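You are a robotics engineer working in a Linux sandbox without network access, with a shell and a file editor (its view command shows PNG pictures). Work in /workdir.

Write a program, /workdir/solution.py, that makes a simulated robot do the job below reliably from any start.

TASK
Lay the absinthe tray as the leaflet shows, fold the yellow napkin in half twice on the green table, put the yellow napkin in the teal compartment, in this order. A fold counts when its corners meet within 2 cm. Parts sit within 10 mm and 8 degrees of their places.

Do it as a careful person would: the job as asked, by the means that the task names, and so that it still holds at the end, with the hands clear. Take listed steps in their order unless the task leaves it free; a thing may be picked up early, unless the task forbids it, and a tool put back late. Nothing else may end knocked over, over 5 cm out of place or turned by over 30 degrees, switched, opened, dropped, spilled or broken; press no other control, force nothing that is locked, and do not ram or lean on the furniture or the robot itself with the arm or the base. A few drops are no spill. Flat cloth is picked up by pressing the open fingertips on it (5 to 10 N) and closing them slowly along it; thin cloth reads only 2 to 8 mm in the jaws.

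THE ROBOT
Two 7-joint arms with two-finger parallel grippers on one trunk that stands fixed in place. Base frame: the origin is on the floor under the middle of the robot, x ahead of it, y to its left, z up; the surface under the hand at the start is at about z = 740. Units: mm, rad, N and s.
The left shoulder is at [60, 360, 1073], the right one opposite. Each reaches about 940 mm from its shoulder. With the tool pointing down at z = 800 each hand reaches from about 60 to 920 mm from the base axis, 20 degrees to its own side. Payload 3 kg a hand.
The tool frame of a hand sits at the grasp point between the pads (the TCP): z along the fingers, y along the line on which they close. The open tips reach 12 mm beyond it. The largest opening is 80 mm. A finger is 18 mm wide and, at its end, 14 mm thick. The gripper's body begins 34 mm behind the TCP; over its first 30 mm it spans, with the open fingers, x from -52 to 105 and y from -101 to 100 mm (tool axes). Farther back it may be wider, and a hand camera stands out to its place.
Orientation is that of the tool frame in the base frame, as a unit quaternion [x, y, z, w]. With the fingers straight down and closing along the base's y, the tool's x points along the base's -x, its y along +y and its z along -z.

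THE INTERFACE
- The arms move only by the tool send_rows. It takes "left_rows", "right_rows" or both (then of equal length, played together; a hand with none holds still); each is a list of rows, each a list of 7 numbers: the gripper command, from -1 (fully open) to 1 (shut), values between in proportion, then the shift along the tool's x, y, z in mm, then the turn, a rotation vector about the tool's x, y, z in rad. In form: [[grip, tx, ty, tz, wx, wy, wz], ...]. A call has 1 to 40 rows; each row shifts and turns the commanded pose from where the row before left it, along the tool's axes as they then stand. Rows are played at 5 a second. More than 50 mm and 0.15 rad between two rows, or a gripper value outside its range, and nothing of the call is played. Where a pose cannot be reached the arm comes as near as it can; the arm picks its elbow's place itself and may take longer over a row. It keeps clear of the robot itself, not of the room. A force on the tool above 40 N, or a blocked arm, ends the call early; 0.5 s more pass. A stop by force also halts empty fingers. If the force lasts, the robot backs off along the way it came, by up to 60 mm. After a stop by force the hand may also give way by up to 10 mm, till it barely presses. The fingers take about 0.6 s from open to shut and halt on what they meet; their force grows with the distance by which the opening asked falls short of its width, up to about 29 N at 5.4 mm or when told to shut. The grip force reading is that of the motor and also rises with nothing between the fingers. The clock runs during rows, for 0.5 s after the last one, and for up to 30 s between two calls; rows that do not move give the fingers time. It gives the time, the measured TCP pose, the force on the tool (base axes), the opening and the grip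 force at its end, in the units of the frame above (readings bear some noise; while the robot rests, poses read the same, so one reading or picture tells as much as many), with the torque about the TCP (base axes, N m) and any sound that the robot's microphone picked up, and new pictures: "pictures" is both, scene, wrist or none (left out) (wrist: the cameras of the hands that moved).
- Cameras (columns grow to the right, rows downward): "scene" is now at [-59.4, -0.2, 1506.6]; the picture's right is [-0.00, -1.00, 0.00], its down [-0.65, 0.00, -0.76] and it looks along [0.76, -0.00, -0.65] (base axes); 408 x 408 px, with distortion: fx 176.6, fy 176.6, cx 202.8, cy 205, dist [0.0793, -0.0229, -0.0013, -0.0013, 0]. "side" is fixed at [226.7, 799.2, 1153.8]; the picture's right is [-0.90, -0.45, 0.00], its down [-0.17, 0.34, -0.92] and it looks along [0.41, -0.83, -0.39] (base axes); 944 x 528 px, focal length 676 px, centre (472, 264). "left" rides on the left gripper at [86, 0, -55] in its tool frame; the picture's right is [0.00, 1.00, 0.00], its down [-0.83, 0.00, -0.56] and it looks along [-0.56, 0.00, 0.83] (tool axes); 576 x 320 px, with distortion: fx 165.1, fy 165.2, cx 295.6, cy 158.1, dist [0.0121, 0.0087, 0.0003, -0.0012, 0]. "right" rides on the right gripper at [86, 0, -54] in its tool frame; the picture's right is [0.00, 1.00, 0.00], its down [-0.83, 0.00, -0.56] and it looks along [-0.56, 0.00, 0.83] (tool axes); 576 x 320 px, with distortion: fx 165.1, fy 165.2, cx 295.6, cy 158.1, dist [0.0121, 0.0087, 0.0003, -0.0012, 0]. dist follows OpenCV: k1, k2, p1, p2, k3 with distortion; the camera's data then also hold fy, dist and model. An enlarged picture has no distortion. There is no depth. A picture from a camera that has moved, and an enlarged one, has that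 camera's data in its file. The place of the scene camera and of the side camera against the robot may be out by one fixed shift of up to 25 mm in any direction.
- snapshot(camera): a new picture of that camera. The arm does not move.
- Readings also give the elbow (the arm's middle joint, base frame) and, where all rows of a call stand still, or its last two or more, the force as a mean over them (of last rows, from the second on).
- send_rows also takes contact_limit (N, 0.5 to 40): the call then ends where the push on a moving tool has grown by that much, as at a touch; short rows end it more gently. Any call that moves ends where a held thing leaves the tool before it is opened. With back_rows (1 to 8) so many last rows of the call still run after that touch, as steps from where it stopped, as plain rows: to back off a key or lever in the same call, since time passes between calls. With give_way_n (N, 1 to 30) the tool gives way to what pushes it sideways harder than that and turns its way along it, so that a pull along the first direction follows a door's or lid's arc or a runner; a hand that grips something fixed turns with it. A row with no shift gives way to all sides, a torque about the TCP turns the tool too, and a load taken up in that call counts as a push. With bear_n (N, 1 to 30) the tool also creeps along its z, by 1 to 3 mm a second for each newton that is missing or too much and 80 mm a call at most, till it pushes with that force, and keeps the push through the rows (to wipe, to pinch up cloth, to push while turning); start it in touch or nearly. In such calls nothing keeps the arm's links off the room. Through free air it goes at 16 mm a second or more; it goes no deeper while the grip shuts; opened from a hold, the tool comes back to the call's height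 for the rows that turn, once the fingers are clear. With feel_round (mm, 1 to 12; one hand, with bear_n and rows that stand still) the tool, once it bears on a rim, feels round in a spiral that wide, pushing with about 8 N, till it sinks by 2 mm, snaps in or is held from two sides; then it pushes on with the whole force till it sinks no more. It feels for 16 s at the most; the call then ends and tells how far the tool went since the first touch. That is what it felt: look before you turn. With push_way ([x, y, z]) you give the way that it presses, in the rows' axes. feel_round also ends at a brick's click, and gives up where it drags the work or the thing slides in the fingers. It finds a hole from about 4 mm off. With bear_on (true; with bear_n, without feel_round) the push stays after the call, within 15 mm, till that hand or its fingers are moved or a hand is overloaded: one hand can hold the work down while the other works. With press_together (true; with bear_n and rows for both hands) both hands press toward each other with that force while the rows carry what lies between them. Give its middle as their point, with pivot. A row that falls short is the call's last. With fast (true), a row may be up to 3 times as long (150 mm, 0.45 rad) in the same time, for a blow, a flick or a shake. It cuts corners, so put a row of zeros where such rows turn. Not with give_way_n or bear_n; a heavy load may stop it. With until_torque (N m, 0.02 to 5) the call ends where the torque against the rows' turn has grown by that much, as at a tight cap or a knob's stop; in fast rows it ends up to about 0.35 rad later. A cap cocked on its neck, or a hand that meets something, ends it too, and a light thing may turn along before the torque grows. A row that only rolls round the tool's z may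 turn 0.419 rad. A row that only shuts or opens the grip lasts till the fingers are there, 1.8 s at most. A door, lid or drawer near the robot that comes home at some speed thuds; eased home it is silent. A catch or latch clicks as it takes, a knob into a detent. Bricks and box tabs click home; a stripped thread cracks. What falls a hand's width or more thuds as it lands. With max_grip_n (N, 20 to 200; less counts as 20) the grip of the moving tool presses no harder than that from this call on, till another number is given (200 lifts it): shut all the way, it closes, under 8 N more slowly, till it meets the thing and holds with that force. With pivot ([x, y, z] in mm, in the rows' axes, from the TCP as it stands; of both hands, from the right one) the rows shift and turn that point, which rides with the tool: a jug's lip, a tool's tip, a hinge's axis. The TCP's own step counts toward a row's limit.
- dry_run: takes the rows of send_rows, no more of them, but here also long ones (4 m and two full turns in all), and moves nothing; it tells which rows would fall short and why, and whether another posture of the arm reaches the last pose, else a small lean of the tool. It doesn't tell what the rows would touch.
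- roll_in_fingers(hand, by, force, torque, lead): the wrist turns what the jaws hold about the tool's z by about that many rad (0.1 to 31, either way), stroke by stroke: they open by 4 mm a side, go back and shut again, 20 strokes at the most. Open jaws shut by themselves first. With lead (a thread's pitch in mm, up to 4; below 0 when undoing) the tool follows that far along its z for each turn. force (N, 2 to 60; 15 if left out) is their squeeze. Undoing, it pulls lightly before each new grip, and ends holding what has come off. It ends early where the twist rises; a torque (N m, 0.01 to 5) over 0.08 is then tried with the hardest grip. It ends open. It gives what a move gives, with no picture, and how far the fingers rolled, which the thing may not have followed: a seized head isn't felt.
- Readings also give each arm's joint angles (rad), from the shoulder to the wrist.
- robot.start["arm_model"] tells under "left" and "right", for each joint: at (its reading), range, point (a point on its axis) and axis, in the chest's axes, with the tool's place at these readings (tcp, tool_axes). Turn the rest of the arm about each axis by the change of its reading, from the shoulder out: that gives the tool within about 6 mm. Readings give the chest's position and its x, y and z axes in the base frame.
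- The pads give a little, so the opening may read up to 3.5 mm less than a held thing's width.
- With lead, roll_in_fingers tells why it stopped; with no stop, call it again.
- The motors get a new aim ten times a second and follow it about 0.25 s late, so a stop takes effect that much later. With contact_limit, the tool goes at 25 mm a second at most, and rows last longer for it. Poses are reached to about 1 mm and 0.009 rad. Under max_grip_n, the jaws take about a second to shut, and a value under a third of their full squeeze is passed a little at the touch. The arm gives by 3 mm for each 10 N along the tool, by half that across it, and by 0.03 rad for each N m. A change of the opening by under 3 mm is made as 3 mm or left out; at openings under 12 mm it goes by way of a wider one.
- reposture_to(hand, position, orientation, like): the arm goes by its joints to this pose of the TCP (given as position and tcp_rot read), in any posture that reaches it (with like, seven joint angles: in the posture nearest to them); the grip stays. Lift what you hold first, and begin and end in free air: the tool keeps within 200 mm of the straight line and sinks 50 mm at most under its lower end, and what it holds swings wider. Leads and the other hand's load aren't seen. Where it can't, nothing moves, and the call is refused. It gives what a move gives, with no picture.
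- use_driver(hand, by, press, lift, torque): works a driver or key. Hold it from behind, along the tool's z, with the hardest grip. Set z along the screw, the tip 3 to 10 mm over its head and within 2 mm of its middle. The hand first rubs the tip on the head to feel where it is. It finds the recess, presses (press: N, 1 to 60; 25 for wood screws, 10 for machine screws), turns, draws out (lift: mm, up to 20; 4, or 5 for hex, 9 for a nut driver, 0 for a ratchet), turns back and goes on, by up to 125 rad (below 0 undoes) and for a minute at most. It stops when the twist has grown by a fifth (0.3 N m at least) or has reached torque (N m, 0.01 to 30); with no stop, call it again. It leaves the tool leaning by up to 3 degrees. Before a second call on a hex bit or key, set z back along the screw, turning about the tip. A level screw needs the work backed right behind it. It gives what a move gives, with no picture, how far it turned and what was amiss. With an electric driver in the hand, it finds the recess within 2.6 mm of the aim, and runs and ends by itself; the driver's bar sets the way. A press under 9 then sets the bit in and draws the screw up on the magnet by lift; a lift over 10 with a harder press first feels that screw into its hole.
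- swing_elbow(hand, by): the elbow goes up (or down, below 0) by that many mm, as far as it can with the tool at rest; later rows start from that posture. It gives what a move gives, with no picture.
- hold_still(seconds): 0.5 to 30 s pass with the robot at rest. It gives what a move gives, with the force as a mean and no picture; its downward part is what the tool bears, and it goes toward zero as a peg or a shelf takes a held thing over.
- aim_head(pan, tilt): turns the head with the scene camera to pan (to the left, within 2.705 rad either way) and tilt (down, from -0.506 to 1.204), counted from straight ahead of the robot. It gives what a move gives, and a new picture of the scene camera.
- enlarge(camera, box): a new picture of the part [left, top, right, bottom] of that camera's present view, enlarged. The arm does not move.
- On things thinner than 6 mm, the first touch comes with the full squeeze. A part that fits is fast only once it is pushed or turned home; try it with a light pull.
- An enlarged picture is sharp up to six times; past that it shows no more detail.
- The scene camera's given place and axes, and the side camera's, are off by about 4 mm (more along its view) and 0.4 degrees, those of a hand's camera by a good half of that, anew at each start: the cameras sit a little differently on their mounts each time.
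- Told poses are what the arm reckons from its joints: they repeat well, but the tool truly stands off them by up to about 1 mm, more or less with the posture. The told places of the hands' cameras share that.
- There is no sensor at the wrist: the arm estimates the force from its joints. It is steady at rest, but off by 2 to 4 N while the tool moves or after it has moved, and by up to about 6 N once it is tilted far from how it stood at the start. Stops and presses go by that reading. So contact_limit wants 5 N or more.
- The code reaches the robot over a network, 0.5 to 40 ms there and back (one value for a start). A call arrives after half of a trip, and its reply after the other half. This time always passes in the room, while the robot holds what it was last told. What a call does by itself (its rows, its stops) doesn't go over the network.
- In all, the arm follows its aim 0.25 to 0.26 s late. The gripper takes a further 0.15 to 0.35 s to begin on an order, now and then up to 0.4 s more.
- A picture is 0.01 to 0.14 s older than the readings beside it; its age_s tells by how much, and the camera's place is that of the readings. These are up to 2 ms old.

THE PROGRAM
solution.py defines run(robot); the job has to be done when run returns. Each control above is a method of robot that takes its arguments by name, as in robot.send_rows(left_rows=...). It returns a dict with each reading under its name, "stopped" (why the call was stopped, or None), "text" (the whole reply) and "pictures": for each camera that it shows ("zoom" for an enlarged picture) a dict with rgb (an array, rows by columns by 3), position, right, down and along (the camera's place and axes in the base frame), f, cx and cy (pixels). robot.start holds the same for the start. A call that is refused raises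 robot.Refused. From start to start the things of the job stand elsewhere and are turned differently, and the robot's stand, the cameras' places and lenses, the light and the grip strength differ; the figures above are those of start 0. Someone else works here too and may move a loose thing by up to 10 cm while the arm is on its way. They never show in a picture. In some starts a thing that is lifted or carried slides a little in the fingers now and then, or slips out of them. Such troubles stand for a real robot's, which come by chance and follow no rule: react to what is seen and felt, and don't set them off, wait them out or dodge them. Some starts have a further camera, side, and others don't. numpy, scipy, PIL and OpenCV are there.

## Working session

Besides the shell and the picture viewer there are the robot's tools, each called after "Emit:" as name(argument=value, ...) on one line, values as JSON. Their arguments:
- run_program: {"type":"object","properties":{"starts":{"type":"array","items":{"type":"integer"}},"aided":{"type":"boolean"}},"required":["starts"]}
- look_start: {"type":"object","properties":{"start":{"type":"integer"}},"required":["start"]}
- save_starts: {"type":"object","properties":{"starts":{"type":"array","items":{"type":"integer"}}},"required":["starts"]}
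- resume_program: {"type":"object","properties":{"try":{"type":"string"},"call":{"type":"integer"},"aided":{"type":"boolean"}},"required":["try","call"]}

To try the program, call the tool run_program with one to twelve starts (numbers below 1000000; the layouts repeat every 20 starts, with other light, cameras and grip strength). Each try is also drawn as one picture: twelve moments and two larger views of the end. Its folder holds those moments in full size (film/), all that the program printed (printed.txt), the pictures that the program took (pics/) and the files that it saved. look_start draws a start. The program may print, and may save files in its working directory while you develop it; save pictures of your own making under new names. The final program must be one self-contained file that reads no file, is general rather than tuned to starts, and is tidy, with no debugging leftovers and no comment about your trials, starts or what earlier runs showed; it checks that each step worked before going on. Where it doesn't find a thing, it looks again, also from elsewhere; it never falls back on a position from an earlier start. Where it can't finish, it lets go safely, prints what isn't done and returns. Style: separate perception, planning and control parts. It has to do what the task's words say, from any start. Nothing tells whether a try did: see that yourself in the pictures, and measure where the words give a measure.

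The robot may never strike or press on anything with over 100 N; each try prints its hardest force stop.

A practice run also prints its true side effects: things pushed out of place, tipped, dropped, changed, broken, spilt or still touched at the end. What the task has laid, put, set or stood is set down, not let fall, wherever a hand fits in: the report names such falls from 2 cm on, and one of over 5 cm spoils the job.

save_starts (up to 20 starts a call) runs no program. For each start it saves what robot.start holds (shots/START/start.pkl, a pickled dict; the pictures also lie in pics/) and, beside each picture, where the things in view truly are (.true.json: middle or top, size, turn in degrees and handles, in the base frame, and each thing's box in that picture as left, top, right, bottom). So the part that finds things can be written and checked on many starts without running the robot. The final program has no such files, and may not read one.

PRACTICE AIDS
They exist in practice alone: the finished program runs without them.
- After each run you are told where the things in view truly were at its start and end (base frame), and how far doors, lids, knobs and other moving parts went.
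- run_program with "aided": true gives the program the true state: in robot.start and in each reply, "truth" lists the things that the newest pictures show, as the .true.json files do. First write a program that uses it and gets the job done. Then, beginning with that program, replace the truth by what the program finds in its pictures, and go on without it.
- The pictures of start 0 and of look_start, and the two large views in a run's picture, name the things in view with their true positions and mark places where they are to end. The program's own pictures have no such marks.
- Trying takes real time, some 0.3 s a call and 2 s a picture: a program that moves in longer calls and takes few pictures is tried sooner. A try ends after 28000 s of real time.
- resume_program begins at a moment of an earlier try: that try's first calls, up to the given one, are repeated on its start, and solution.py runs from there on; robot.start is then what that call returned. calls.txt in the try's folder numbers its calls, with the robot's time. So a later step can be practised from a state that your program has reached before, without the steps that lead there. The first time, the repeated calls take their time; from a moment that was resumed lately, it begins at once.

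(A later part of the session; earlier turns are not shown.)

Emit:
run_program(starts=[341,361,364,345,348,379,381,401,384,365,368,399], aided=true)

```text
start 341: the program ran to its end; ended at 202 s after 81 calls; force stops 0; side effects: none; picture: runs/064_start341/film.png
truly, at the start (base frame, mm): walnut serving tray middle [505.0, -369.0, 751.0], turned -168.0 degrees; corked water carafe middle [699.0, 450.0, 794.0], turned -124.0 degrees; green-rimmed saucer middle [469.0, 252.0, 749.0], turned -116.0 degrees; absinthe glass middle [608.0, 263.0, 803.0], turned -152.0 degrees; slotted spoon middle [464.0, 412.0, 760.0], turned 166.0 degrees; sugar cube middle [714.0, 240.0, 748.0], turned 143.0 degrees; yellow napkin middle [516.0, 4.0, 740.0], its own corners [[353.0, 154.0, 741.0], [366.0, -148.0, 741.0], [670.0, -141.0, 741.0], [656.0, 162.0, 741.0]], 100% lying open; green table top [670.0, 0.0, 740.0], turned -90.0 degrees; teal compartment top [491.0, -305.0, 746.0], turned -168.0 degrees; spoon rest middle [482.0, 408.0, 749.0], turned -104.0 degrees; leaflet middle [811.0, -128.0, 873.0], turned -93.0 degrees
truly, at the end (base frame, mm): walnut serving tray middle [505.0, -369.0, 751.0], turned -168.0 degrees; corked water carafe middle [699.0, 450.0, 794.0], turned -124.0 degrees; green-rimmed saucer middle [469.0, 252.0, 749.0], turned -116.0 degrees; absinthe glass middle [608.0, 263.0, 803.0], turned -152.0 degrees; slotted spoon middle [464.0, 412.0, 760.0], turned 166.0 degrees; sugar cube middle [714.0, 240.0, 748.0], turned 143.0 degrees; yellow napkin middle [485.0, -308.0, 749.0], its own corners [[418.0, -233.0, 747.0], [414.0, -254.0, 749.0], [416.0, -255.0, 748.0], [415.0, -247.0, 748.0]], 28% lying open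; green table top [670.0, 0.0, 740.0], turned -90.0 degrees; teal compartment top [491.0, -305.0, 746.0], turned -168.0 degrees; spoon rest middle [482.0, 408.0, 749.0], turned -104.0 degrees; leaflet middle [811.0, -128.0, 873.0], turned -93.0 degrees

start 361: the program ran to its end; ended at 98 s after 43 calls; force stops 0; side effects: wj linen is still touched; picture: runs/064_start361/film.png
truly, at the start (base frame, mm): walnut serving tray middle [505.0, -369.0, 751.0], turned -168.0 degrees; corked water carafe middle [699.0, 450.0, 794.0], turned -124.0 degrees; green-rimmed saucer middle [469.0, 252.0, 749.0], turned -116.0 degrees; absinthe glass middle [608.0, 263.0, 803.0], turned -152.0 degrees; slotted spoon middle [464.0, 412.0, 760.0], turned 166.0 degrees; sugar cube middle [714.0, 240.0, 748.0], turned 143.0 degrees; yellow napkin middle [516.0, 4.0, 740.0], its own corners [[353.0, 154.0, 741.0], [366.0, -148.0, 741.0], [670.0, -141.0, 741.0], [656.0, 162.0, 741.0]], 100% lying open; green table top [670.0, 0.0, 740.0], turned -90.0 degrees; teal compartment top [491.0, -305.0, 746.0], turned -168.0 degrees; spoon rest middle [482.0, 408.0, 749.0], turned -104.0 degrees; leaflet middle [811.0, -128.0, 873.0], turned -93.0 degrees
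truly, at the end (base frame, mm): walnut serving tray middle [505.0, -369.0, 751.0], turned -168.0 degrees; corked water carafe middle [699.0, 450.0, 794.0], turned -124.0 degrees; green-rimmed saucer middle [469.0, 252.0, 749.0], turned -116.0 degrees; absinthe glass middle [608.0, 263.0, 803.0], turned -152.0 degrees; slotted spoon middle [464.0, 412.0, 760.0], turned 166.0 degrees; sugar cube middle [714.0, 240.0, 748.0], turned 143.0 degrees; yellow napkin middle [455.0, 10.0, 752.0], its own corners [[356.0, 9.0, 741.0], [357.0, 1.0, 743.0], [362.0, -1.0, 742.0], [358.0, 7.0, 741.0]], 23% lying open; green table top [670.0, 0.0, 740.0], turned -90.0 degrees; teal compartment top [491.0, -305.0, 746.0], turned -168.0 degrees; leaflet middle [811.0, -128.0, 873.0], turned -93.0 degrees; spoon rest middle [482.0, 408.0, 749.0], turned -104.0 degrees
EXC

start 364: the program ran to its end; ended at 203 s after 86 calls; force stops 0; side effects: none; picture: runs/064_start364/film.png
truly, at the start (base frame, mm): walnut serving tray middle [656.0, -367.0, 751.0], turned -104.0 degrees; corked water carafe middle [804.0, 340.0, 794.0], turned -155.0 degrees; green-rimmed saucer middle [481.0, 226.0, 749.0], turned 16.0 degrees; absinthe glass middle [694.0, 286.0, 803.0], turned -21.0 degrees; slotted spoon middle [551.0, 387.0, 760.0], turned 178.0 degrees; sugar cube middle [593.0, 308.0, 748.0], turned 170.0 degrees; yellow napkin middle [616.0, 4.0, 740.0], its own corners [[453.0, 154.0, 741.0], [466.0, -148.0, 741.0], [770.0, -141.0, 741.0], [756.0, 162.0, 741.0]], 100% lying open; green table top [770.0, 0.0, 740.0], turned -90.0 degrees; teal compartment top [591.0, -351.0, 746.0], turned -104.0 degrees; spoon rest middle [570.0, 386.0, 749.0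], turned -92.0 degrees; leaflet middle [883.0, 65.0, 873.0], turned -88.0 degrees
truly, at the end (base frame, mm): walnut serving tray middle [656.0, -367.0, 751.0], turned -104.0 degrees; corked water carafe middle [804.0, 340.0, 794.0], turned -155.0 degrees; green-rimmed saucer middle [481.0, 226.0, 749.0], turned 16.0 degrees; absinthe glass middle [694.0, 286.0, 803.0], turned -21.0 degrees; slotted spoon middle [551.0, 387.0, 760.0], turned 178.0 degrees; sugar cube middle [593.0, 308.0, 748.0], turned 170.0 degrees; yellow napkin middle [582.0, -356.0, 749.0], its own corners [[553.0, -264.0, 747.0], [543.0, -277.0, 750.0], [540.0, -276.0, 748.0], [544.0, -272.0, 748.0]], 28% lying open; green table top [770.0, 0.0, 740.0], turned -90.0 degrees; teal compartment top [591.0, -351.0, 746.0], turned -104.0 degrees; spoon rest middle [570.0, 386.0, 749.0], turned -92.0 degrees

start 345: the program ran to its end; ended at 194 s after 87 calls; force stops 0; side effects: none; picture: runs/064_start345/film.png
truly, at the start (base frame, mm): walnut serving tray middle [605.0, -377.0, 751.0], turned -17.0 degrees; corked water carafe middle [696.0, 284.0, 794.0], turned -79.0 degrees; green-rimmed saucer middle [504.0, 263.0, 749.0], turned -80.0 degrees; absinthe glass middle [518.0, 469.0, 803.0], turned -133.0 degrees; slotted spoon middle [601.0, 375.0, 760.0], turned 180.0 degrees; sugar cube middle [718.0, 182.0, 748.0], turned 168.0 degrees; yellow napkin middle [650.0, 3.0, 740.0], its own corners [[483.0, 149.0, 741.0], [504.0, -153.0, 741.0], [808.0, -137.0, 741.0], [786.0, 165.0, 741.0]], 100% lying open; green table top [770.0, 0.0, 740.0], turned -90.0 degrees; teal compartment top [586.0, -440.0, 746.0], turned -17.0 degrees; spoon rest middle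 [620.0, 375.0, 749.0], turned -90.0 degrees; leaflet middle [938.0, -11.0, 873.0], turned -84.0 degrees
truly, at the end (base frame, mm): walnut serving tray middle [605.0, -377.0, 751.0], turned -17.0 degrees; corked water carafe middle [696.0, 284.0, 794.0], turned -79.0 degrees; green-rimmed saucer middle [504.0, 263.0, 749.0], turned -80.0 degrees; absinthe glass middle [518.0, 469.0, 803.0], turned -133.0 degrees; slotted spoon middle [601.0, 375.0, 760.0], turned 180.0 degrees; sugar cube middle [718.0, 182.0, 748.0], turned 168.0 degrees; yellow napkin middle [587.0, -434.0, 754.0], its own corners [[556.0, -343.0, 747.0], [540.0, -359.0, 749.0], [539.0, -360.0, 749.0], [541.0, -355.0, 747.0]], 26% lying open; green table top [770.0, 0.0, 740.0], turned -90.0 degrees; teal compartment top [586.0, -440.0, 746.0], turned -17.0 degrees; spoon rest middle [620.0, 375.0, 749.0], turned -90.0 degrees

start 348: the program ran to its end; ended at 201 s after 83 calls; force stops 0; side effects: none; picture: runs/064_start348/film.png
truly, at the start (base frame, mm): walnut serving tray middle [672.0, -430.0, 751.0], turned -85.0 degrees; corked water carafe middle [768.0, 220.0, 794.0], turned 40.0 degrees; green-rimmed saucer middle [542.0, 170.0, 749.0], turned -91.0 degrees; absinthe glass middle [613.0, 420.0, 803.0], turned -74.0 degrees; slotted spoon middle [651.0, 325.0, 760.0], turned 180.0 degrees; sugar cube middle [566.0, 251.0, 748.0], turned 2.0 degrees; yellow napkin middle [650.0, -15.0, 740.0], its own corners [[490.0, 137.0, 741.0], [499.0, -164.0, 741.0], [802.0, -160.0, 741.0], [790.0, 142.0, 741.0]], 100% lying open; green table top [820.0, -50.0, 740.0], turned -90.0 degrees; teal compartment top [606.0, -435.0, 746.0], turned -85.0 degrees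; spoon rest middle [670.0, 325.0, 749.0], turned -90.0 degrees
truly, at the end (base frame, mm): walnut serving tray middle [672.0, -430.0, 751.0], turned -85.0 degrees; corked water carafe middle [768.0, 220.0, 794.0], turned 40.0 degrees; green-rimmed saucer middle [542.0, 170.0, 749.0], turned -91.0 degrees; absinthe glass middle [613.0, 420.0, 803.0], turned -74.0 degrees; slotted spoon middle [651.0, 325.0, 760.0], turned 180.0 degrees; sugar cube middle [566.0, 251.0, 748.0], turned 2.0 degrees; yellow napkin middle [605.0, -439.0, 749.0], its own corners [[547.0, -368.0, 753.0], [539.0, -384.0, 752.0], [537.0, -384.0, 751.0], [541.0, -376.0, 750.0]], 27% lying open; green table top [820.0, -50.0, 740.0], turned -90.0 degrees; teal compartment top [606.0, -435.0, 746.0], turned -85.0 degrees

start 379: the program ran to its end; ended at 200 s after 85 calls; force stops 0; side effects: none; picture: runs/064_start379/film.png
truly, at the start (base frame, mm): walnut serving tray middle [637.0, -380.0, 751.0], turned -22.0 degrees; corked water carafe middle [810.0, 212.0, 794.0], turned 175.0 degrees; green-rimmed saucer middle [526.0, 243.0, 749.0], turned -25.0 degrees; absinthe glass middle [634.0, 485.0, 803.0], turned 75.0 degrees; slotted spoon middle [543.0, 376.0, 760.0], turned 177.0 degrees; sugar cube middle [776.0, 413.0, 748.0], turned 60.0 degrees; yellow napkin middle [616.0, 4.0, 740.0], its own corners [[453.0, 154.0, 741.0], [466.0, -148.0, 741.0], [770.0, -140.0, 741.0], [756.0, 162.0, 741.0]], 100% lying open; green table top [770.0, 0.0, 740.0], turned -90.0 degrees; teal compartment top [612.0, -442.0, 746.0], turned -22.0 degrees; spoon rest middle [562.0, 375.0, 749.0], turned -93.0 degrees
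truly, at the end (base frame, mm): walnut serving tray middle [637.0, -380.0, 751.0], turned -22.0 degrees; corked water carafe middle [810.0, 212.0, 794.0], turned 175.0 degrees; green-rimmed saucer middle [526.0, 243.0, 749.0], turned -25.0 degrees; absinthe glass middle [634.0, 485.0, 803.0], turned 75.0 degrees; slotted spoon middle [543.0, 376.0, 760.0], turned 177.0 degrees; sugar cube middle [776.0, 413.0, 748.0], turned 60.0 degrees; yellow napkin middle [623.0, -439.0, 749.0], its own corners [[585.0, -352.0, 747.0], [575.0, -364.0, 750.0], [574.0, -364.0, 749.0], [578.0, -359.0, 747.0]], 27% lying open; green table top [770.0, 0.0, 740.0], turned -90.0 degrees; teal compartment top [612.0, -442.0, 746.0], turned -22.0 degrees; spoon rest middle [562.0, 375.0, 749.0], turned -93.0 degrees

start 381: the program ran to its end; ended at 191 s after 85 calls; force stops 0; side effects: none; picture: runs/064_start381/film.png
truly, at the start (base frame, mm): walnut serving tray middle [505.0, -369.0, 751.0], turned -168.0 degrees; corked water carafe middle [699.0, 450.0, 794.0], turned -124.0 degrees; green-rimmed saucer middle [469.0, 252.0, 749.0], turned -116.0 degrees; absinthe glass middle [608.0, 263.0, 803.0], turned -152.0 degrees; slotted spoon middle [464.0, 412.0, 760.0], turned 166.0 degrees; sugar cube middle [714.0, 240.0, 748.0], turned 143.0 degrees; yellow napkin middle [516.0, 4.0, 740.0], its own corners [[353.0, 154.0, 741.0], [366.0, -148.0, 741.0], [670.0, -141.0, 741.0], [656.0, 162.0, 741.0]], 100% lying open; green table top [670.0, 0.0, 740.0], turned -90.0 degrees; teal compartment top [491.0, -305.0, 746.0], turned -168.0 degrees; spoon rest middle [482.0, 408.0, 749.0], turned -104.0 degrees; leaflet middle [811.0, -128.0, 873.0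], turned -93.0 degrees
truly, at the end (base frame, mm): walnut serving tray middle [505.0, -369.0, 751.0], turned -168.0 degrees; corked water carafe middle [699.0, 450.0, 794.0], turned -124.0 degrees; green-rimmed saucer middle [469.0, 252.0, 749.0], turned -116.0 degrees; absinthe glass middle [608.0, 263.0, 803.0], turned -152.0 degrees; slotted spoon middle [464.0, 412.0, 760.0], turned 166.0 degrees; sugar cube middle [714.0, 240.0, 748.0], turned 143.0 degrees; yellow napkin middle [484.0, -312.0, 749.0], its own corners [[420.0, -240.0, 752.0], [418.0, -254.0, 751.0], [413.0, -258.0, 750.0], [413.0, -249.0, 749.0]], 28% lying open; green table top [670.0, 0.0, 740.0], turned -90.0 degrees; teal compartment top [491.0, -305.0, 746.0], turned -168.0 degrees; spoon rest middle [482.0, 408.0, 749.0], turned -104.0 degrees; leaflet middle [811.0, -128.0, 873.0], turned -93.0 degrees

start 401: the program ran to its end; ended at 184 s after 81 calls; force stops 0; side effects: none; picture: runs/064_start401/film.png
truly, at the start (base frame, mm): walnut serving tray middle [505.0, -369.0, 751.0], turned -168.0 degrees; corked water carafe middle [699.0, 450.0, 794.0], turned -124.0 degrees; green-rimmed saucer middle [469.0, 252.0, 749.0], turned -116.0 degrees; absinthe glass middle [608.0, 263.0, 803.0], turned -152.0 degrees; slotted spoon middle [464.0, 412.0, 760.0], turned 166.0 degrees; sugar cube middle [714.0, 240.0, 748.0], turned 143.0 degrees; yellow napkin middle [516.0, 4.0, 740.0], its own corners [[353.0, 154.0, 741.0], [366.0, -148.0, 741.0], [670.0, -141.0, 741.0], [656.0, 162.0, 741.0]], 100% lying open; green table top [670.0, 0.0, 740.0], turned -90.0 degrees; teal compartment top [491.0, -305.0, 746.0], turned -168.0 degrees; leaflet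 middle [811.0, -128.0, 873.0], turned -93.0 degrees; spoon rest middle [482.0, 408.0, 749.0], turned -104.0 degrees
truly, at the end (base frame, mm): walnut serving tray middle [505.0, -369.0, 751.0], turned -168.0 degrees; corked water carafe middle [699.0, 450.0, 794.0], turned -124.0 degrees; green-rimmed saucer middle [469.0, 252.0, 749.0], turned -116.0 degrees; absinthe glass middle [608.0, 263.0, 803.0], turned -152.0 degrees; slotted spoon middle [464.0, 412.0, 760.0], turned 166.0 degrees; sugar cube middle [714.0, 240.0, 748.0], turned 143.0 degrees; yellow napkin middle [488.0, -310.0, 749.0], its own corners [[418.0, -244.0, 747.0], [417.0, -256.0, 749.0], [414.0, -259.0, 749.0], [415.0, -251.0, 747.0]], 27% lying open; green table top [670.0, 0.0, 740.0], turned -90.0 degrees; teal compartment top [491.0, -305.0, 746.0], turned -168.0 degrees; spoon rest middle [482.0, 408.0, 749.0], turned -104.0 degrees; leaflet middle [811.0, -128.0, 873.0], turned -93.0 degrees

start 384: the program ran to its end; ended at 194 s after 85 calls; force stops 0; side effects: none; picture: runs/064_start384/film.png
truly, at the start (base frame, mm): walnut serving tray middle [656.0, -367.0, 751.0], turned -104.0 degrees; corked water carafe middle [804.0, 340.0, 794.0], turned -155.0 degrees; green-rimmed saucer middle [481.0, 226.0, 749.0], turned 16.0 degrees; absinthe glass middle [694.0, 286.0, 803.0], turned -21.0 degrees; slotted spoon middle [551.0, 387.0, 760.0], turned 178.0 degrees; sugar cube middle [593.0, 308.0, 748.0], turned 170.0 degrees; yellow napkin middle [616.0, 4.0, 740.0], its own corners [[453.0, 154.0, 741.0], [466.0, -148.0, 741.0], [770.0, -141.0, 741.0], [756.0, 162.0, 741.0]], 100% lying open; green table top [770.0, 0.0, 740.0], turned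 -90.0 degrees; teal compartment top [591.0, -351.0, 746.0], turned -104.0 degrees; spoon rest middle [570.0, 386.0, 749.0], turned -92.0 degrees
truly, at the end (base frame, mm): walnut serving tray middle [656.0, -367.0, 751.0], turned -104.0 degrees; corked water carafe middle [804.0, 340.0, 794.0], turned -155.0 degrees; green-rimmed saucer middle [481.0, 226.0, 749.0], turned 16.0 degrees; absinthe glass middle [694.0, 286.0, 803.0], turned -21.0 degrees; slotted spoon middle [551.0, 387.0, 760.0], turned 178.0 degrees; sugar cube middle [593.0, 308.0, 748.0], turned 170.0 degrees; yellow napkin middle [589.0, -348.0, 749.0], its own corners [[548.0, -257.0, 747.0], [539.0, -273.0, 749.0], [539.0, -275.0, 748.0], [544.0, -268.0, 748.0]], 27% lying open; green table top [770.0, 0.0, 740.0], turned -90.0 degrees; teal compartment top [591.0, -351.0, 746.0], turned -104.0 degrees; spoon rest middle [570.0, 386.0, 749.0], turned -92.0 degrees

start 365: the program ran to its end; ended at 201 s after 85 calls; force stops 0; side effects: none; picture: runs/064_start365/film.png
truly, at the start (base frame, mm): walnut serving tray middle [605.0, -377.0, 751.0], turned -17.0 degrees; corked water carafe middle [696.0, 284.0, 794.0], turned -79.0 degrees; green-rimmed saucer middle [504.0, 263.0, 749.0], turned -80.0 degrees; absinthe glass middle [517.0, 469.0, 803.0], turned -133.0 degrees; slotted spoon middle [601.0, 375.0, 760.0], turned 180.0 degrees; sugar cube middle [718.0, 183.0, 748.0], turned 168.0 degrees; yellow napkin middle [650.0, 3.0, 740.0], its own corners [[483.0, 149.0, 741.0], [504.0, -153.0, 741.0], [808.0, -137.0, 741.0], [786.0, 165.0, 741.0]], 100% lying open; green table top [770.0, 0.0, 740.0], turned -90.0 degrees; teal compartment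 top [586.0, -440.0, 746.0], turned -17.0 degrees; spoon rest middle [620.0, 375.0, 749.0], turned -90.0 degrees; leaflet middle [938.0, -10.0, 873.0], turned -84.0 degrees
truly, at the end (base frame, mm): walnut serving tray middle [605.0, -377.0, 751.0], turned -17.0 degrees; corked water carafe middle [696.0, 284.0, 794.0], turned -79.0 degrees; green-rimmed saucer middle [504.0, 263.0, 749.0], turned -80.0 degrees; absinthe glass middle [517.0, 469.0, 803.0], turned -133.0 degrees; slotted spoon middle [601.0, 375.0, 760.0], turned 180.0 degrees; sugar cube middle [718.0, 183.0, 748.0], turned 168.0 degrees; yellow napkin middle [573.0, -440.0, 749.0], its own corners [[550.0, -346.0, 747.0], [540.0, -354.0, 749.0], [539.0, -359.0, 748.0], [543.0, -354.0, 747.0]], 27% lying open; green table top [770.0, 0.0, 740.0], turned -90.0 degrees; teal compartment top [586.0, -440.0, 746.0], turned -17.0 degrees; spoon rest middle [620.0, 375.0, 749.0], turned -90.0 degrees

start 368: the program ran to its end; ended at 193 s after 82 calls; force stops 0; side effects: none; picture: runs/064_start368/film.png
truly, at the start (base frame, mm): walnut serving tray middle [672.0, -429.0, 751.0], turned -85.0 degrees; corked water carafe middle [768.0, 220.0, 794.0], turned 40.0 degrees; green-rimmed saucer middle [542.0, 170.0, 749.0], turned -91.0 degrees; absinthe glass middle [613.0, 420.0, 803.0], turned -74.0 degrees; slotted spoon middle [651.0, 325.0, 760.0], turned 180.0 degrees; sugar cube middle [566.0, 251.0, 748.0], turned 2.0 degrees; yellow napkin middle [650.0, -15.0, 740.0], its own corners [[490.0, 137.0, 741.0], [499.0, -164.0, 741.0], [802.0, -160.0, 741.0], [790.0, 142.0, 741.0]], 100% lying open; green table top [820.0, -50.0, 740.0], turned -90.0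 degrees; teal compartment top [606.0, -435.0, 746.0], turned -85.0 degrees; spoon rest middle [670.0, 325.0, 749.0], turned -90.0 degrees
truly, at the end (base frame, mm): walnut serving tray middle [672.0, -429.0, 751.0], turned -85.0 degrees; corked water carafe middle [768.0, 220.0, 794.0], turned 40.0 degrees; green-rimmed saucer middle [542.0, 170.0, 749.0], turned -91.0 degrees; absinthe glass middle [613.0, 420.0, 803.0], turned -74.0 degrees; slotted spoon middle [651.0, 325.0, 760.0], turned 180.0 degrees; sugar cube middle [566.0, 251.0, 748.0], turned 2.0 degrees; yellow napkin middle [613.0, -432.0, 749.0], its own corners [[546.0, -367.0, 752.0], [539.0, -386.0, 751.0], [539.0, -387.0, 749.0], [540.0, -378.0, 749.0]], 27% lying open; green table top [820.0, -50.0, 740.0], turned -90.0 degrees; teal compartment top [606.0, -435.0, 746.0], turned -85.0 degrees

start 399: the program ran to its end; ended at 198 s after 90 calls; force stops 0; side effects: none; picture: runs/064_start399/film.png
truly, at the start (base frame, mm): walnut serving tray middle [637.0, -381.0, 751.0], turned -22.0 degrees; corked water carafe middle [810.0, 212.0, 794.0], turned 175.0 degrees; green-rimmed saucer middle [526.0, 243.0, 749.0], turned -25.0 degrees; absinthe glass middle [634.0, 485.0, 803.0], turned 75.0 degrees; slotted spoon middle [543.0, 376.0, 760.0], turned 177.0 degrees; sugar cube middle [776.0, 412.0, 748.0], turned 60.0 degrees; yellow napkin middle [616.0, 4.0, 740.0], its own corners [[453.0, 154.0, 741.0], [466.0, -148.0, 741.0], [770.0, -141.0, 741.0], [756.0, 162.0, 741.0]], 100% lying open; green table top [770.0, 0.0, 740.0], turned -90.0 degrees; teal compartment top [612.0, -442.0, 746.0], turned -22.0 degrees; spoon rest middle [562.0,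 375.0, 749.0], turned -93.0 degrees
truly, at the end (base frame, mm): walnut serving tray middle [637.0, -381.0, 751.0], turned -22.0 degrees; corked water carafe middle [810.0, 212.0, 794.0], turned 175.0 degrees; green-rimmed saucer middle [526.0, 243.0, 749.0], turned -25.0 degrees; absinthe glass middle [634.0, 485.0, 803.0], turned 75.0 degrees; slotted spoon middle [543.0, 376.0, 760.0], turned 177.0 degrees; sugar cube middle [776.0, 412.0, 748.0], turned 60.0 degrees; yellow napkin middle [619.0, -443.0, 754.0], its own corners [[577.0, -366.0, 747.0], [572.0, -362.0, 749.0], [568.0, -363.0, 748.0], [573.0, -363.0, 748.0]], 27% lying open; green table top [770.0, 0.0, 740.0], turned -90.0 degrees; teal compartment top [612.0, -442.0, 746.0], turned -22.0 degrees; spoon rest middle [562.0, 375.0, 749.0], turned -93.0 degrees
```

```bash
cd /workdir; for d in runs/064*; do echo == $d; grep "VAR\|NAP strip\|NAP lay\|DIAG [fr]\|clamp\|centre\|Trouble\|Error\|MOVED\|Unfin" $d/log.txt | sed 's/ at \[.*open/ o/; s/ t [0-9.]*$//; s/,-\?[012]\]/]/g' | cut -c1-120; done
```

```text
== runs/064_start341
VAR 4
NAP strip S 307.0 [[154,-5],[-148,0],[-153,3],[147,2]] o 30.2 30.5
NAP lay_35_skim S 12.4 [[6,-7],[-4,1],[-2,2],[0,4]] o 3.6 3.6
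NAP lay_30_slow S 8.9 [[4,-5],[-4,-1],[-1,2],[1,4]] o 3.6 3.6
NAP lay_0_skim S 19.1 [[8,-10],[-6,3],[-2,4],[-1,2]] o 3.6 3.6
NAP lay_35_fast S 16.5 [[6,-9],[-4,1],[-2,5],[0,2]] o 3.6 2.9
NAP lay_70_skim S 11.7 [[4,-7],[-4,1],[-1,4],[1,2]] o 3.6 2.9
NAP lay_0_fast S 18.1 [[7,-10],[-5,4],[-2,6],[0,0]] o 3.6 2.9
DIAG free S 18.1 [[2,-12],[2,6],[-3,6],[-1,0]]
clamp lean 32 open 7.0
DIAG rel2 S 22.1 [[8,-12],[-3,6],[-5,6],[1,0]]
   centre [6.9,2.2,3.] [42.5,-6.8,-20.]
== runs/064_start345
VAR 7
NAP strip S 305.6 [[154,-5],[-148,-1],[-152,5],[146,1]] o 30.2 30.2
NAP lay_35_fast S 12.7 [[4,-5],[-3,-4],[-3,2],[2,7]] o 2.9 1.8
NAP lay_70_skim S 13.2 [[5,-7],[-3,-2],[-3,4],[0,5]] o 2.9 1.8
NAP lay_0_fast S 14.4 [[5,-7],[-4,1],[-2,5],[1,0]] o 2.9 1.8
NAP lay_35_skim S 19.0 [[6,-11],[-3,1],[-2,6],[0,5]] o 2.9 1.8
NAP lay_30_slow S 10.4 [[5,-5],[-3,-2],[-2,2],[0,5]] o 2.9 1.8
NAP lay_0_skim S 17.5 [[7,-9],[-3,1],[-3,5],[-1,3]] o 2.9 2.1
DIAG free S 17.3 [[1,-11],[3,3],[-1,6],[-2,3]]
clamp lean 32 open 4.9
DIAG rel2 S 24.1 [[4,-16],[-2,6],[-3,7],[1,3]]
   centre [-0.5,6.2,8.] [43.4,-3.5,-20.]
== runs/064_start348
VAR 10
NAP strip S 307.0 [[154,-5],[-149,-1],[-153,2],[148,4]] o 30.1 30.1
NAP lay_35_skim S 14.4 [[8,-5],[-6,0],[-4,2],[1,3]] o 3.3 2.9
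NAP lay_30_slow S 15.2 [[8,-5],[-5,1],[-4,4],[1,1]] o 3.3 2.9
NAP lay_0_skim S 14.2 [[5,-6],[-5,3],[-2,5],[2,-3]] o 3.3 2.9
NAP lay_35_fast S 15.0 [[7,-6],[-5,2],[-4,5],[1,-1]] o 3.3 2.9
NAP lay_70_skim S 12.1 [[5,-5],[-4,2],[-3,4],[2,-1]] o 3.3 2.9
NAP lay_0_fast S 19.1 [[8,-8],[-5,5],[-4,6],[1,-3]] o 3.3 2.9
DIAG free S 19.1 [[0,-12],[1,7],[-1,7],[1,-3]]
clamp lean 32 open 6.5
DIAG rel2 S 19.0 [[3,-11],[-3,6],[-1,7],[1,-1]]
   centre [3.1,-1.5,3.] [35.1,-2.3,-16.5]
== runs/064_start361
VAR 1
NAP strip S 305.6 [[154,-5],[-149,-1],[-151,5],[146,1]] o 30.0 30.0
NAP lay_35_fast S 11.6 [[5,-6],[-5,0],[1,3],[-1,3]] o 3.4 2.9
NAP lay_70_skim S 14.6 [[6,-8],[-4,-1],[-1,5],[-1,3]] o 3.1 2.6
NAP lay_0_fast S 17.7 [[7,-9],[-5,2],[-2,7],[0,0]] o 3.1 2.6
    raise Trouble(f'the {hand} hand fell short')
<run_path>.Trouble: the left hand fell short
== runs/064_start364
VAR 9
NAP strip S 307.7 [[154,-5],[-149,-1],[-153,2],[148,4]] o 30.1 30.1
NAP lay_0_fast S 12.5 [[6,-5],[-5,1],[-4,2],[2,2]] o 3.5 2.6
NAP lay_35_skim S 18.0 [[8,-8],[-5,2],[-5,5],[1,1]] o 3.2 2.6
NAP lay_30_slow S 16.4 [[8,-7],[-6,2],[-3,5],[1,-1]] o 3.2 2.6
NAP lay_0_skim S 23.4 [[9,-10],[-5,4],[-5,9],[1,-3]] o 3.2 2.6
NAP lay_35_fast S 18.1 [[8,-7],[-5,4],[-4,6],[1,-2]] o 3.2 2.6
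NAP lay_70_skim S 16.0 [[7,-7],[-4,2],[-4,5],[1,0]] o 3.2 2.6
DIAG free S 15.1 [[0,-10],[1,4],[0,6],[-1,0]]
clamp lean 32 open 4.2
DIAG rel2 S 17.7 [[4,-11],[-4,4],[-1,6],[1,1]]
   centre [7.2,-8.5,3.] [39.7,-0.3,-19.8]
== runs/064_start365
VAR 3
NAP strip S 305.6 [[153,-6],[-149,2],[-152,4],[148,0]] o 30.2 30.2
NAP lay_0_fast S 19.7 [[7,-10],[-4,2],[-3,7],[1,1]] o 4.5 2.9
NAP lay_35_skim S 9.5 [[2,-4],[-2,-2],[-2,4],[2,2]] o 4.3 2.9
NAP lay_30_slow S 10.8 [[2,-3],[-2,-3],[-2,7],[2,0]] o 4.3 2.9
NAP lay_0_skim S 15.0 [[3,-5],[-3,-1],[-3,8],[3,-1]] o 4.2 2.9
NAP lay_35_fast S 17.2 [[5,-7],[-3,0],[-2,8],[1,-1]] o 4.2 2.9
NAP lay_70_skim S 13.6 [[4,-6],[-2,-2],[-3,6],[1,2]] o 4.2 2.9
DIAG free S 13.4 [[1,-7],[3,1],[-2,6],[-2,1]]
clamp lean 32 open 5.6
DIAG rel2 S 17.1 [[5,-9],[0,3],[-4,6],[-1,0]]
   centre [-12.2,-3.6,3.] [44.7,-3.1,-20.2]
== runs/064_start368
VAR 8
NAP strip S 307.0 [[154,-6],[-149,0],[-153,3],[148,3]] o 30.0 30.0
NAP lay_70_skim S 15.8 [[6,-8],[-2,-1],[-3,4],[-1,6]] o 4.0 3.0
NAP lay_0_fast S 28.7 [[11,-15],[-5,3],[-4,9],[-2,2]] o 4.0 3.0
NAP lay_35_skim S 24.8 [[8,-13],[-3,1],[-4,8],[-1,3]] o 4.0 3.0
NAP lay_30_slow S 18.8 [[6,-8],[-4,0],[-3,8],[0,1]] o 4.0 3.0
NAP lay_0_skim S 19.1 [[6,-9],[-4,2],[-3,8],[1,-1]] o 4.0 3.0
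NAP lay_35_fast S 20.6 [[7,-9],[-4,2],[-3,8],[0,-1]] o 4.0 3.0
DIAG free S 19.7 [[1,-12],[2,4],[-3,8],[0,-1]]
clamp lean 32 open 3.6
DIAG rel2 S 21.4 [[3,-13],[-2,6],[-3,7],[2,-1]]
   centre [-2.2,7.,3.] [33.5,-0.4,-17.8]
== runs/064_start379
VAR 5
NAP strip S 306.3 [[154,-5],[-149,1],[-153,3],[148,2]] o 30.4 30.4
NAP lay_30_slow S 12.0 [[6,-5],[-4,-2],[-2,3],[0,4]] o 4.4 3.2
NAP lay_0_skim S 8.3 [[2,-3],[-2,-1],[-2,4],[2,0]] o 4.1 3.2
NAP lay_35_fast S 6.2 [[3,-2],[-1,-3],[-2,2],[0,3]] o 4.1 3.2
NAP lay_70_skim S 5.9 [[2,0],[0,-3],[-2,2],[0,0]] o 4.1 3.5
NAP lay_0_fast S 9.3 [[3,-3],[-3,0],[-2,5],[2,-2]] o 4.1 3.5
NAP lay_35_skim S 9.3 [[3,-4],[-1,-1],[-2,4],[1,0]] o 4.1 3.2
DIAG free S 9.1 [[0,-5],[2,1],[-1,4],[-1,-1]]
clamp lean 32 open 3.5
DIAG rel2 S 16.4 [[3,-10],[-2,5],[-2,6],[1,0]]
   centre [9.1,6.1,3.] [36.4,-0.3,-19.8]
== runs/064_start381
VAR 2
NAP strip S 307.8 [[155,-6],[-148,1],[-153,6],[146,-1]] o 30.3 30.3
NAP lay_70_skim S 13.0 [[6,-5],[-4,-1],[-3,4],[0,2]] o 3.2 2.7
NAP lay_0_fast S 23.6 [[9,-11],[-4,2],[-4,9],[-1,0]] o 3.2 2.7
NAP lay_35_skim S 17.2 [[5,-8],[-3,1],[-2,7],[0,0]] o 3.1 2.7
NAP lay_30_slow S 18.1 [[6,-8],[-3,1],[-2,8],[-1,-1]] o 3.1 2.7
NAP lay_0_skim S 23.2 [[7,-10],[-3,2],[-4,10],[0,-2]] o 3.1 2.7
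NAP lay_35_fast S 19.7 [[6,-8],[-3,1],[-4,8],[0,-1]] o 3.1 2.7
DIAG free S 19.5 [[1,-11],[1,2],[-3,9],[0,-1]]
clamp lean 32 open 3.7
DIAG rel2 S 19.4 [[4,-10],[-4,1],[-3,8],[3,1]]
   centre [8.7,5.9,3.] [40.6,-4.5,-17.5]
== runs/064_start384
VAR 11
NAP strip S 308.5 [[155,-6],[-148,1],[-154,5],[147,1]] o 30.2 30.2
NAP lay_30_slow S 12.5 [[5,-6],[-4,-2],[-3,3],[1,6]] o 4.2 3.1
NAP lay_0_skim S 11.4 [[4,-6],[-4,0],[-2,4],[2,2]] o 3.9 3.1
NAP lay_35_fast S 10.2 [[4,-5],[-4,0],[-1,3],[1,2]] o 3.9 3.1
NAP lay_70_skim S 8.9 [[4,-4],[-3,-2],[-1,2],[1,4]] o 3.9 3.1
NAP lay_0_fast S 18.5 [[8,-10],[-5,3],[-2,5],[0,2]] o 3.9 3.1
NAP lay_35_skim S 8.6 [[2,-4],[-4,1],[-1,4],[2,-1]] o 3.9 3.1
DIAG free S 8.6 [[1,-5],[2,3],[-2,4],[-2,-2]]
clamp lean 32 open 3.4
DIAG rel2 S 20.1 [[7,-10],[-2,5],[-4,6],[-1,-1]]
   centre [-2.2,-3.6,3.] [44.4,-0.2,-20.]
== runs/064_start399
VAR 6
NAP strip S 306.4 [[153,-7],[-150,1],[-153,4],[149,2]] o 30.4 30.4
NAP lay_0_skim S 12.8 [[7,-3],[-5,3],[-4,1],[2,-1]] o 4.0 1.9
NAP lay_35_fast S 9.6 [[5,2],[-5,0],[-2,-2],[2,1]] o 3.7 1.9
NAP lay_70_skim S 9.4 [[4,4],[-4,-1],[-2,-2],[2,0]] o 3.7 1.9
NAP lay_0_fast S 12.2 [[5,0],[-5,3],[-4,2],[4,-5]] o 3.7 1.9
NAP lay_35_skim S 11.4 [[4,2],[-5,2],[-2,0],[3,-5]] o 3.7 1.9
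NAP lay_30_slow S 10.5 [[4,4],[-5,-1],[-2,-2],[4,-1]] o 3.7 1.9
DIAG free S 10.2 [[-5,1],[5,3],[2,0],[-2,-4]]
clamp lean 32 open 5.0
DIAG rel2 S 9.5 [[-4,-3],[2,0],[3,4],[0,-1]]
   centre [6.5,1.8,8.] [36.,5.9,-20.]
== runs/064_start401
VAR 0
NAP strip S 307.0 [[155,-5],[-148,0],[-152,5],[146,0]] o 29.9 29.9
NAP lay_0_skim S 22.4 [[9,-12],[-5,4],[-4,7],[0,1]] o 3.1 2.7
NAP lay_35_fast S 19.4 [[8,-10],[-4,1],[-3,7],[-1,2]] o 3.1 2.7
NAP lay_70_skim S 19.3 [[7,-8],[-3,0],[-4,7],[0,1]] o 3.1 2.7
NAP lay_0_fast S 24.2 [[10,-10],[-4,3],[-5,9],[-1,-2]] o 3.1 2.7
NAP lay_35_skim S 20.4 [[7,-9],[-3,2],[-4,8],[0,-1]] o 3.1 2.7
NAP lay_30_slow S 12.2 [[5,-2],[-2,-1],[-4,5],[0,-2]] o 3.1 2.7
DIAG free S 11.0 [[-2,-5],[2,2],[-2,6],[2,-2]]
clamp lean 32 open 3.1
DIAG rel2 S 15.7 [[4,-8],[-3,2],[-2,6],[2,-1]]
   centre [4.4,4.8,3.] [39.4,-2.6,-20.]
```

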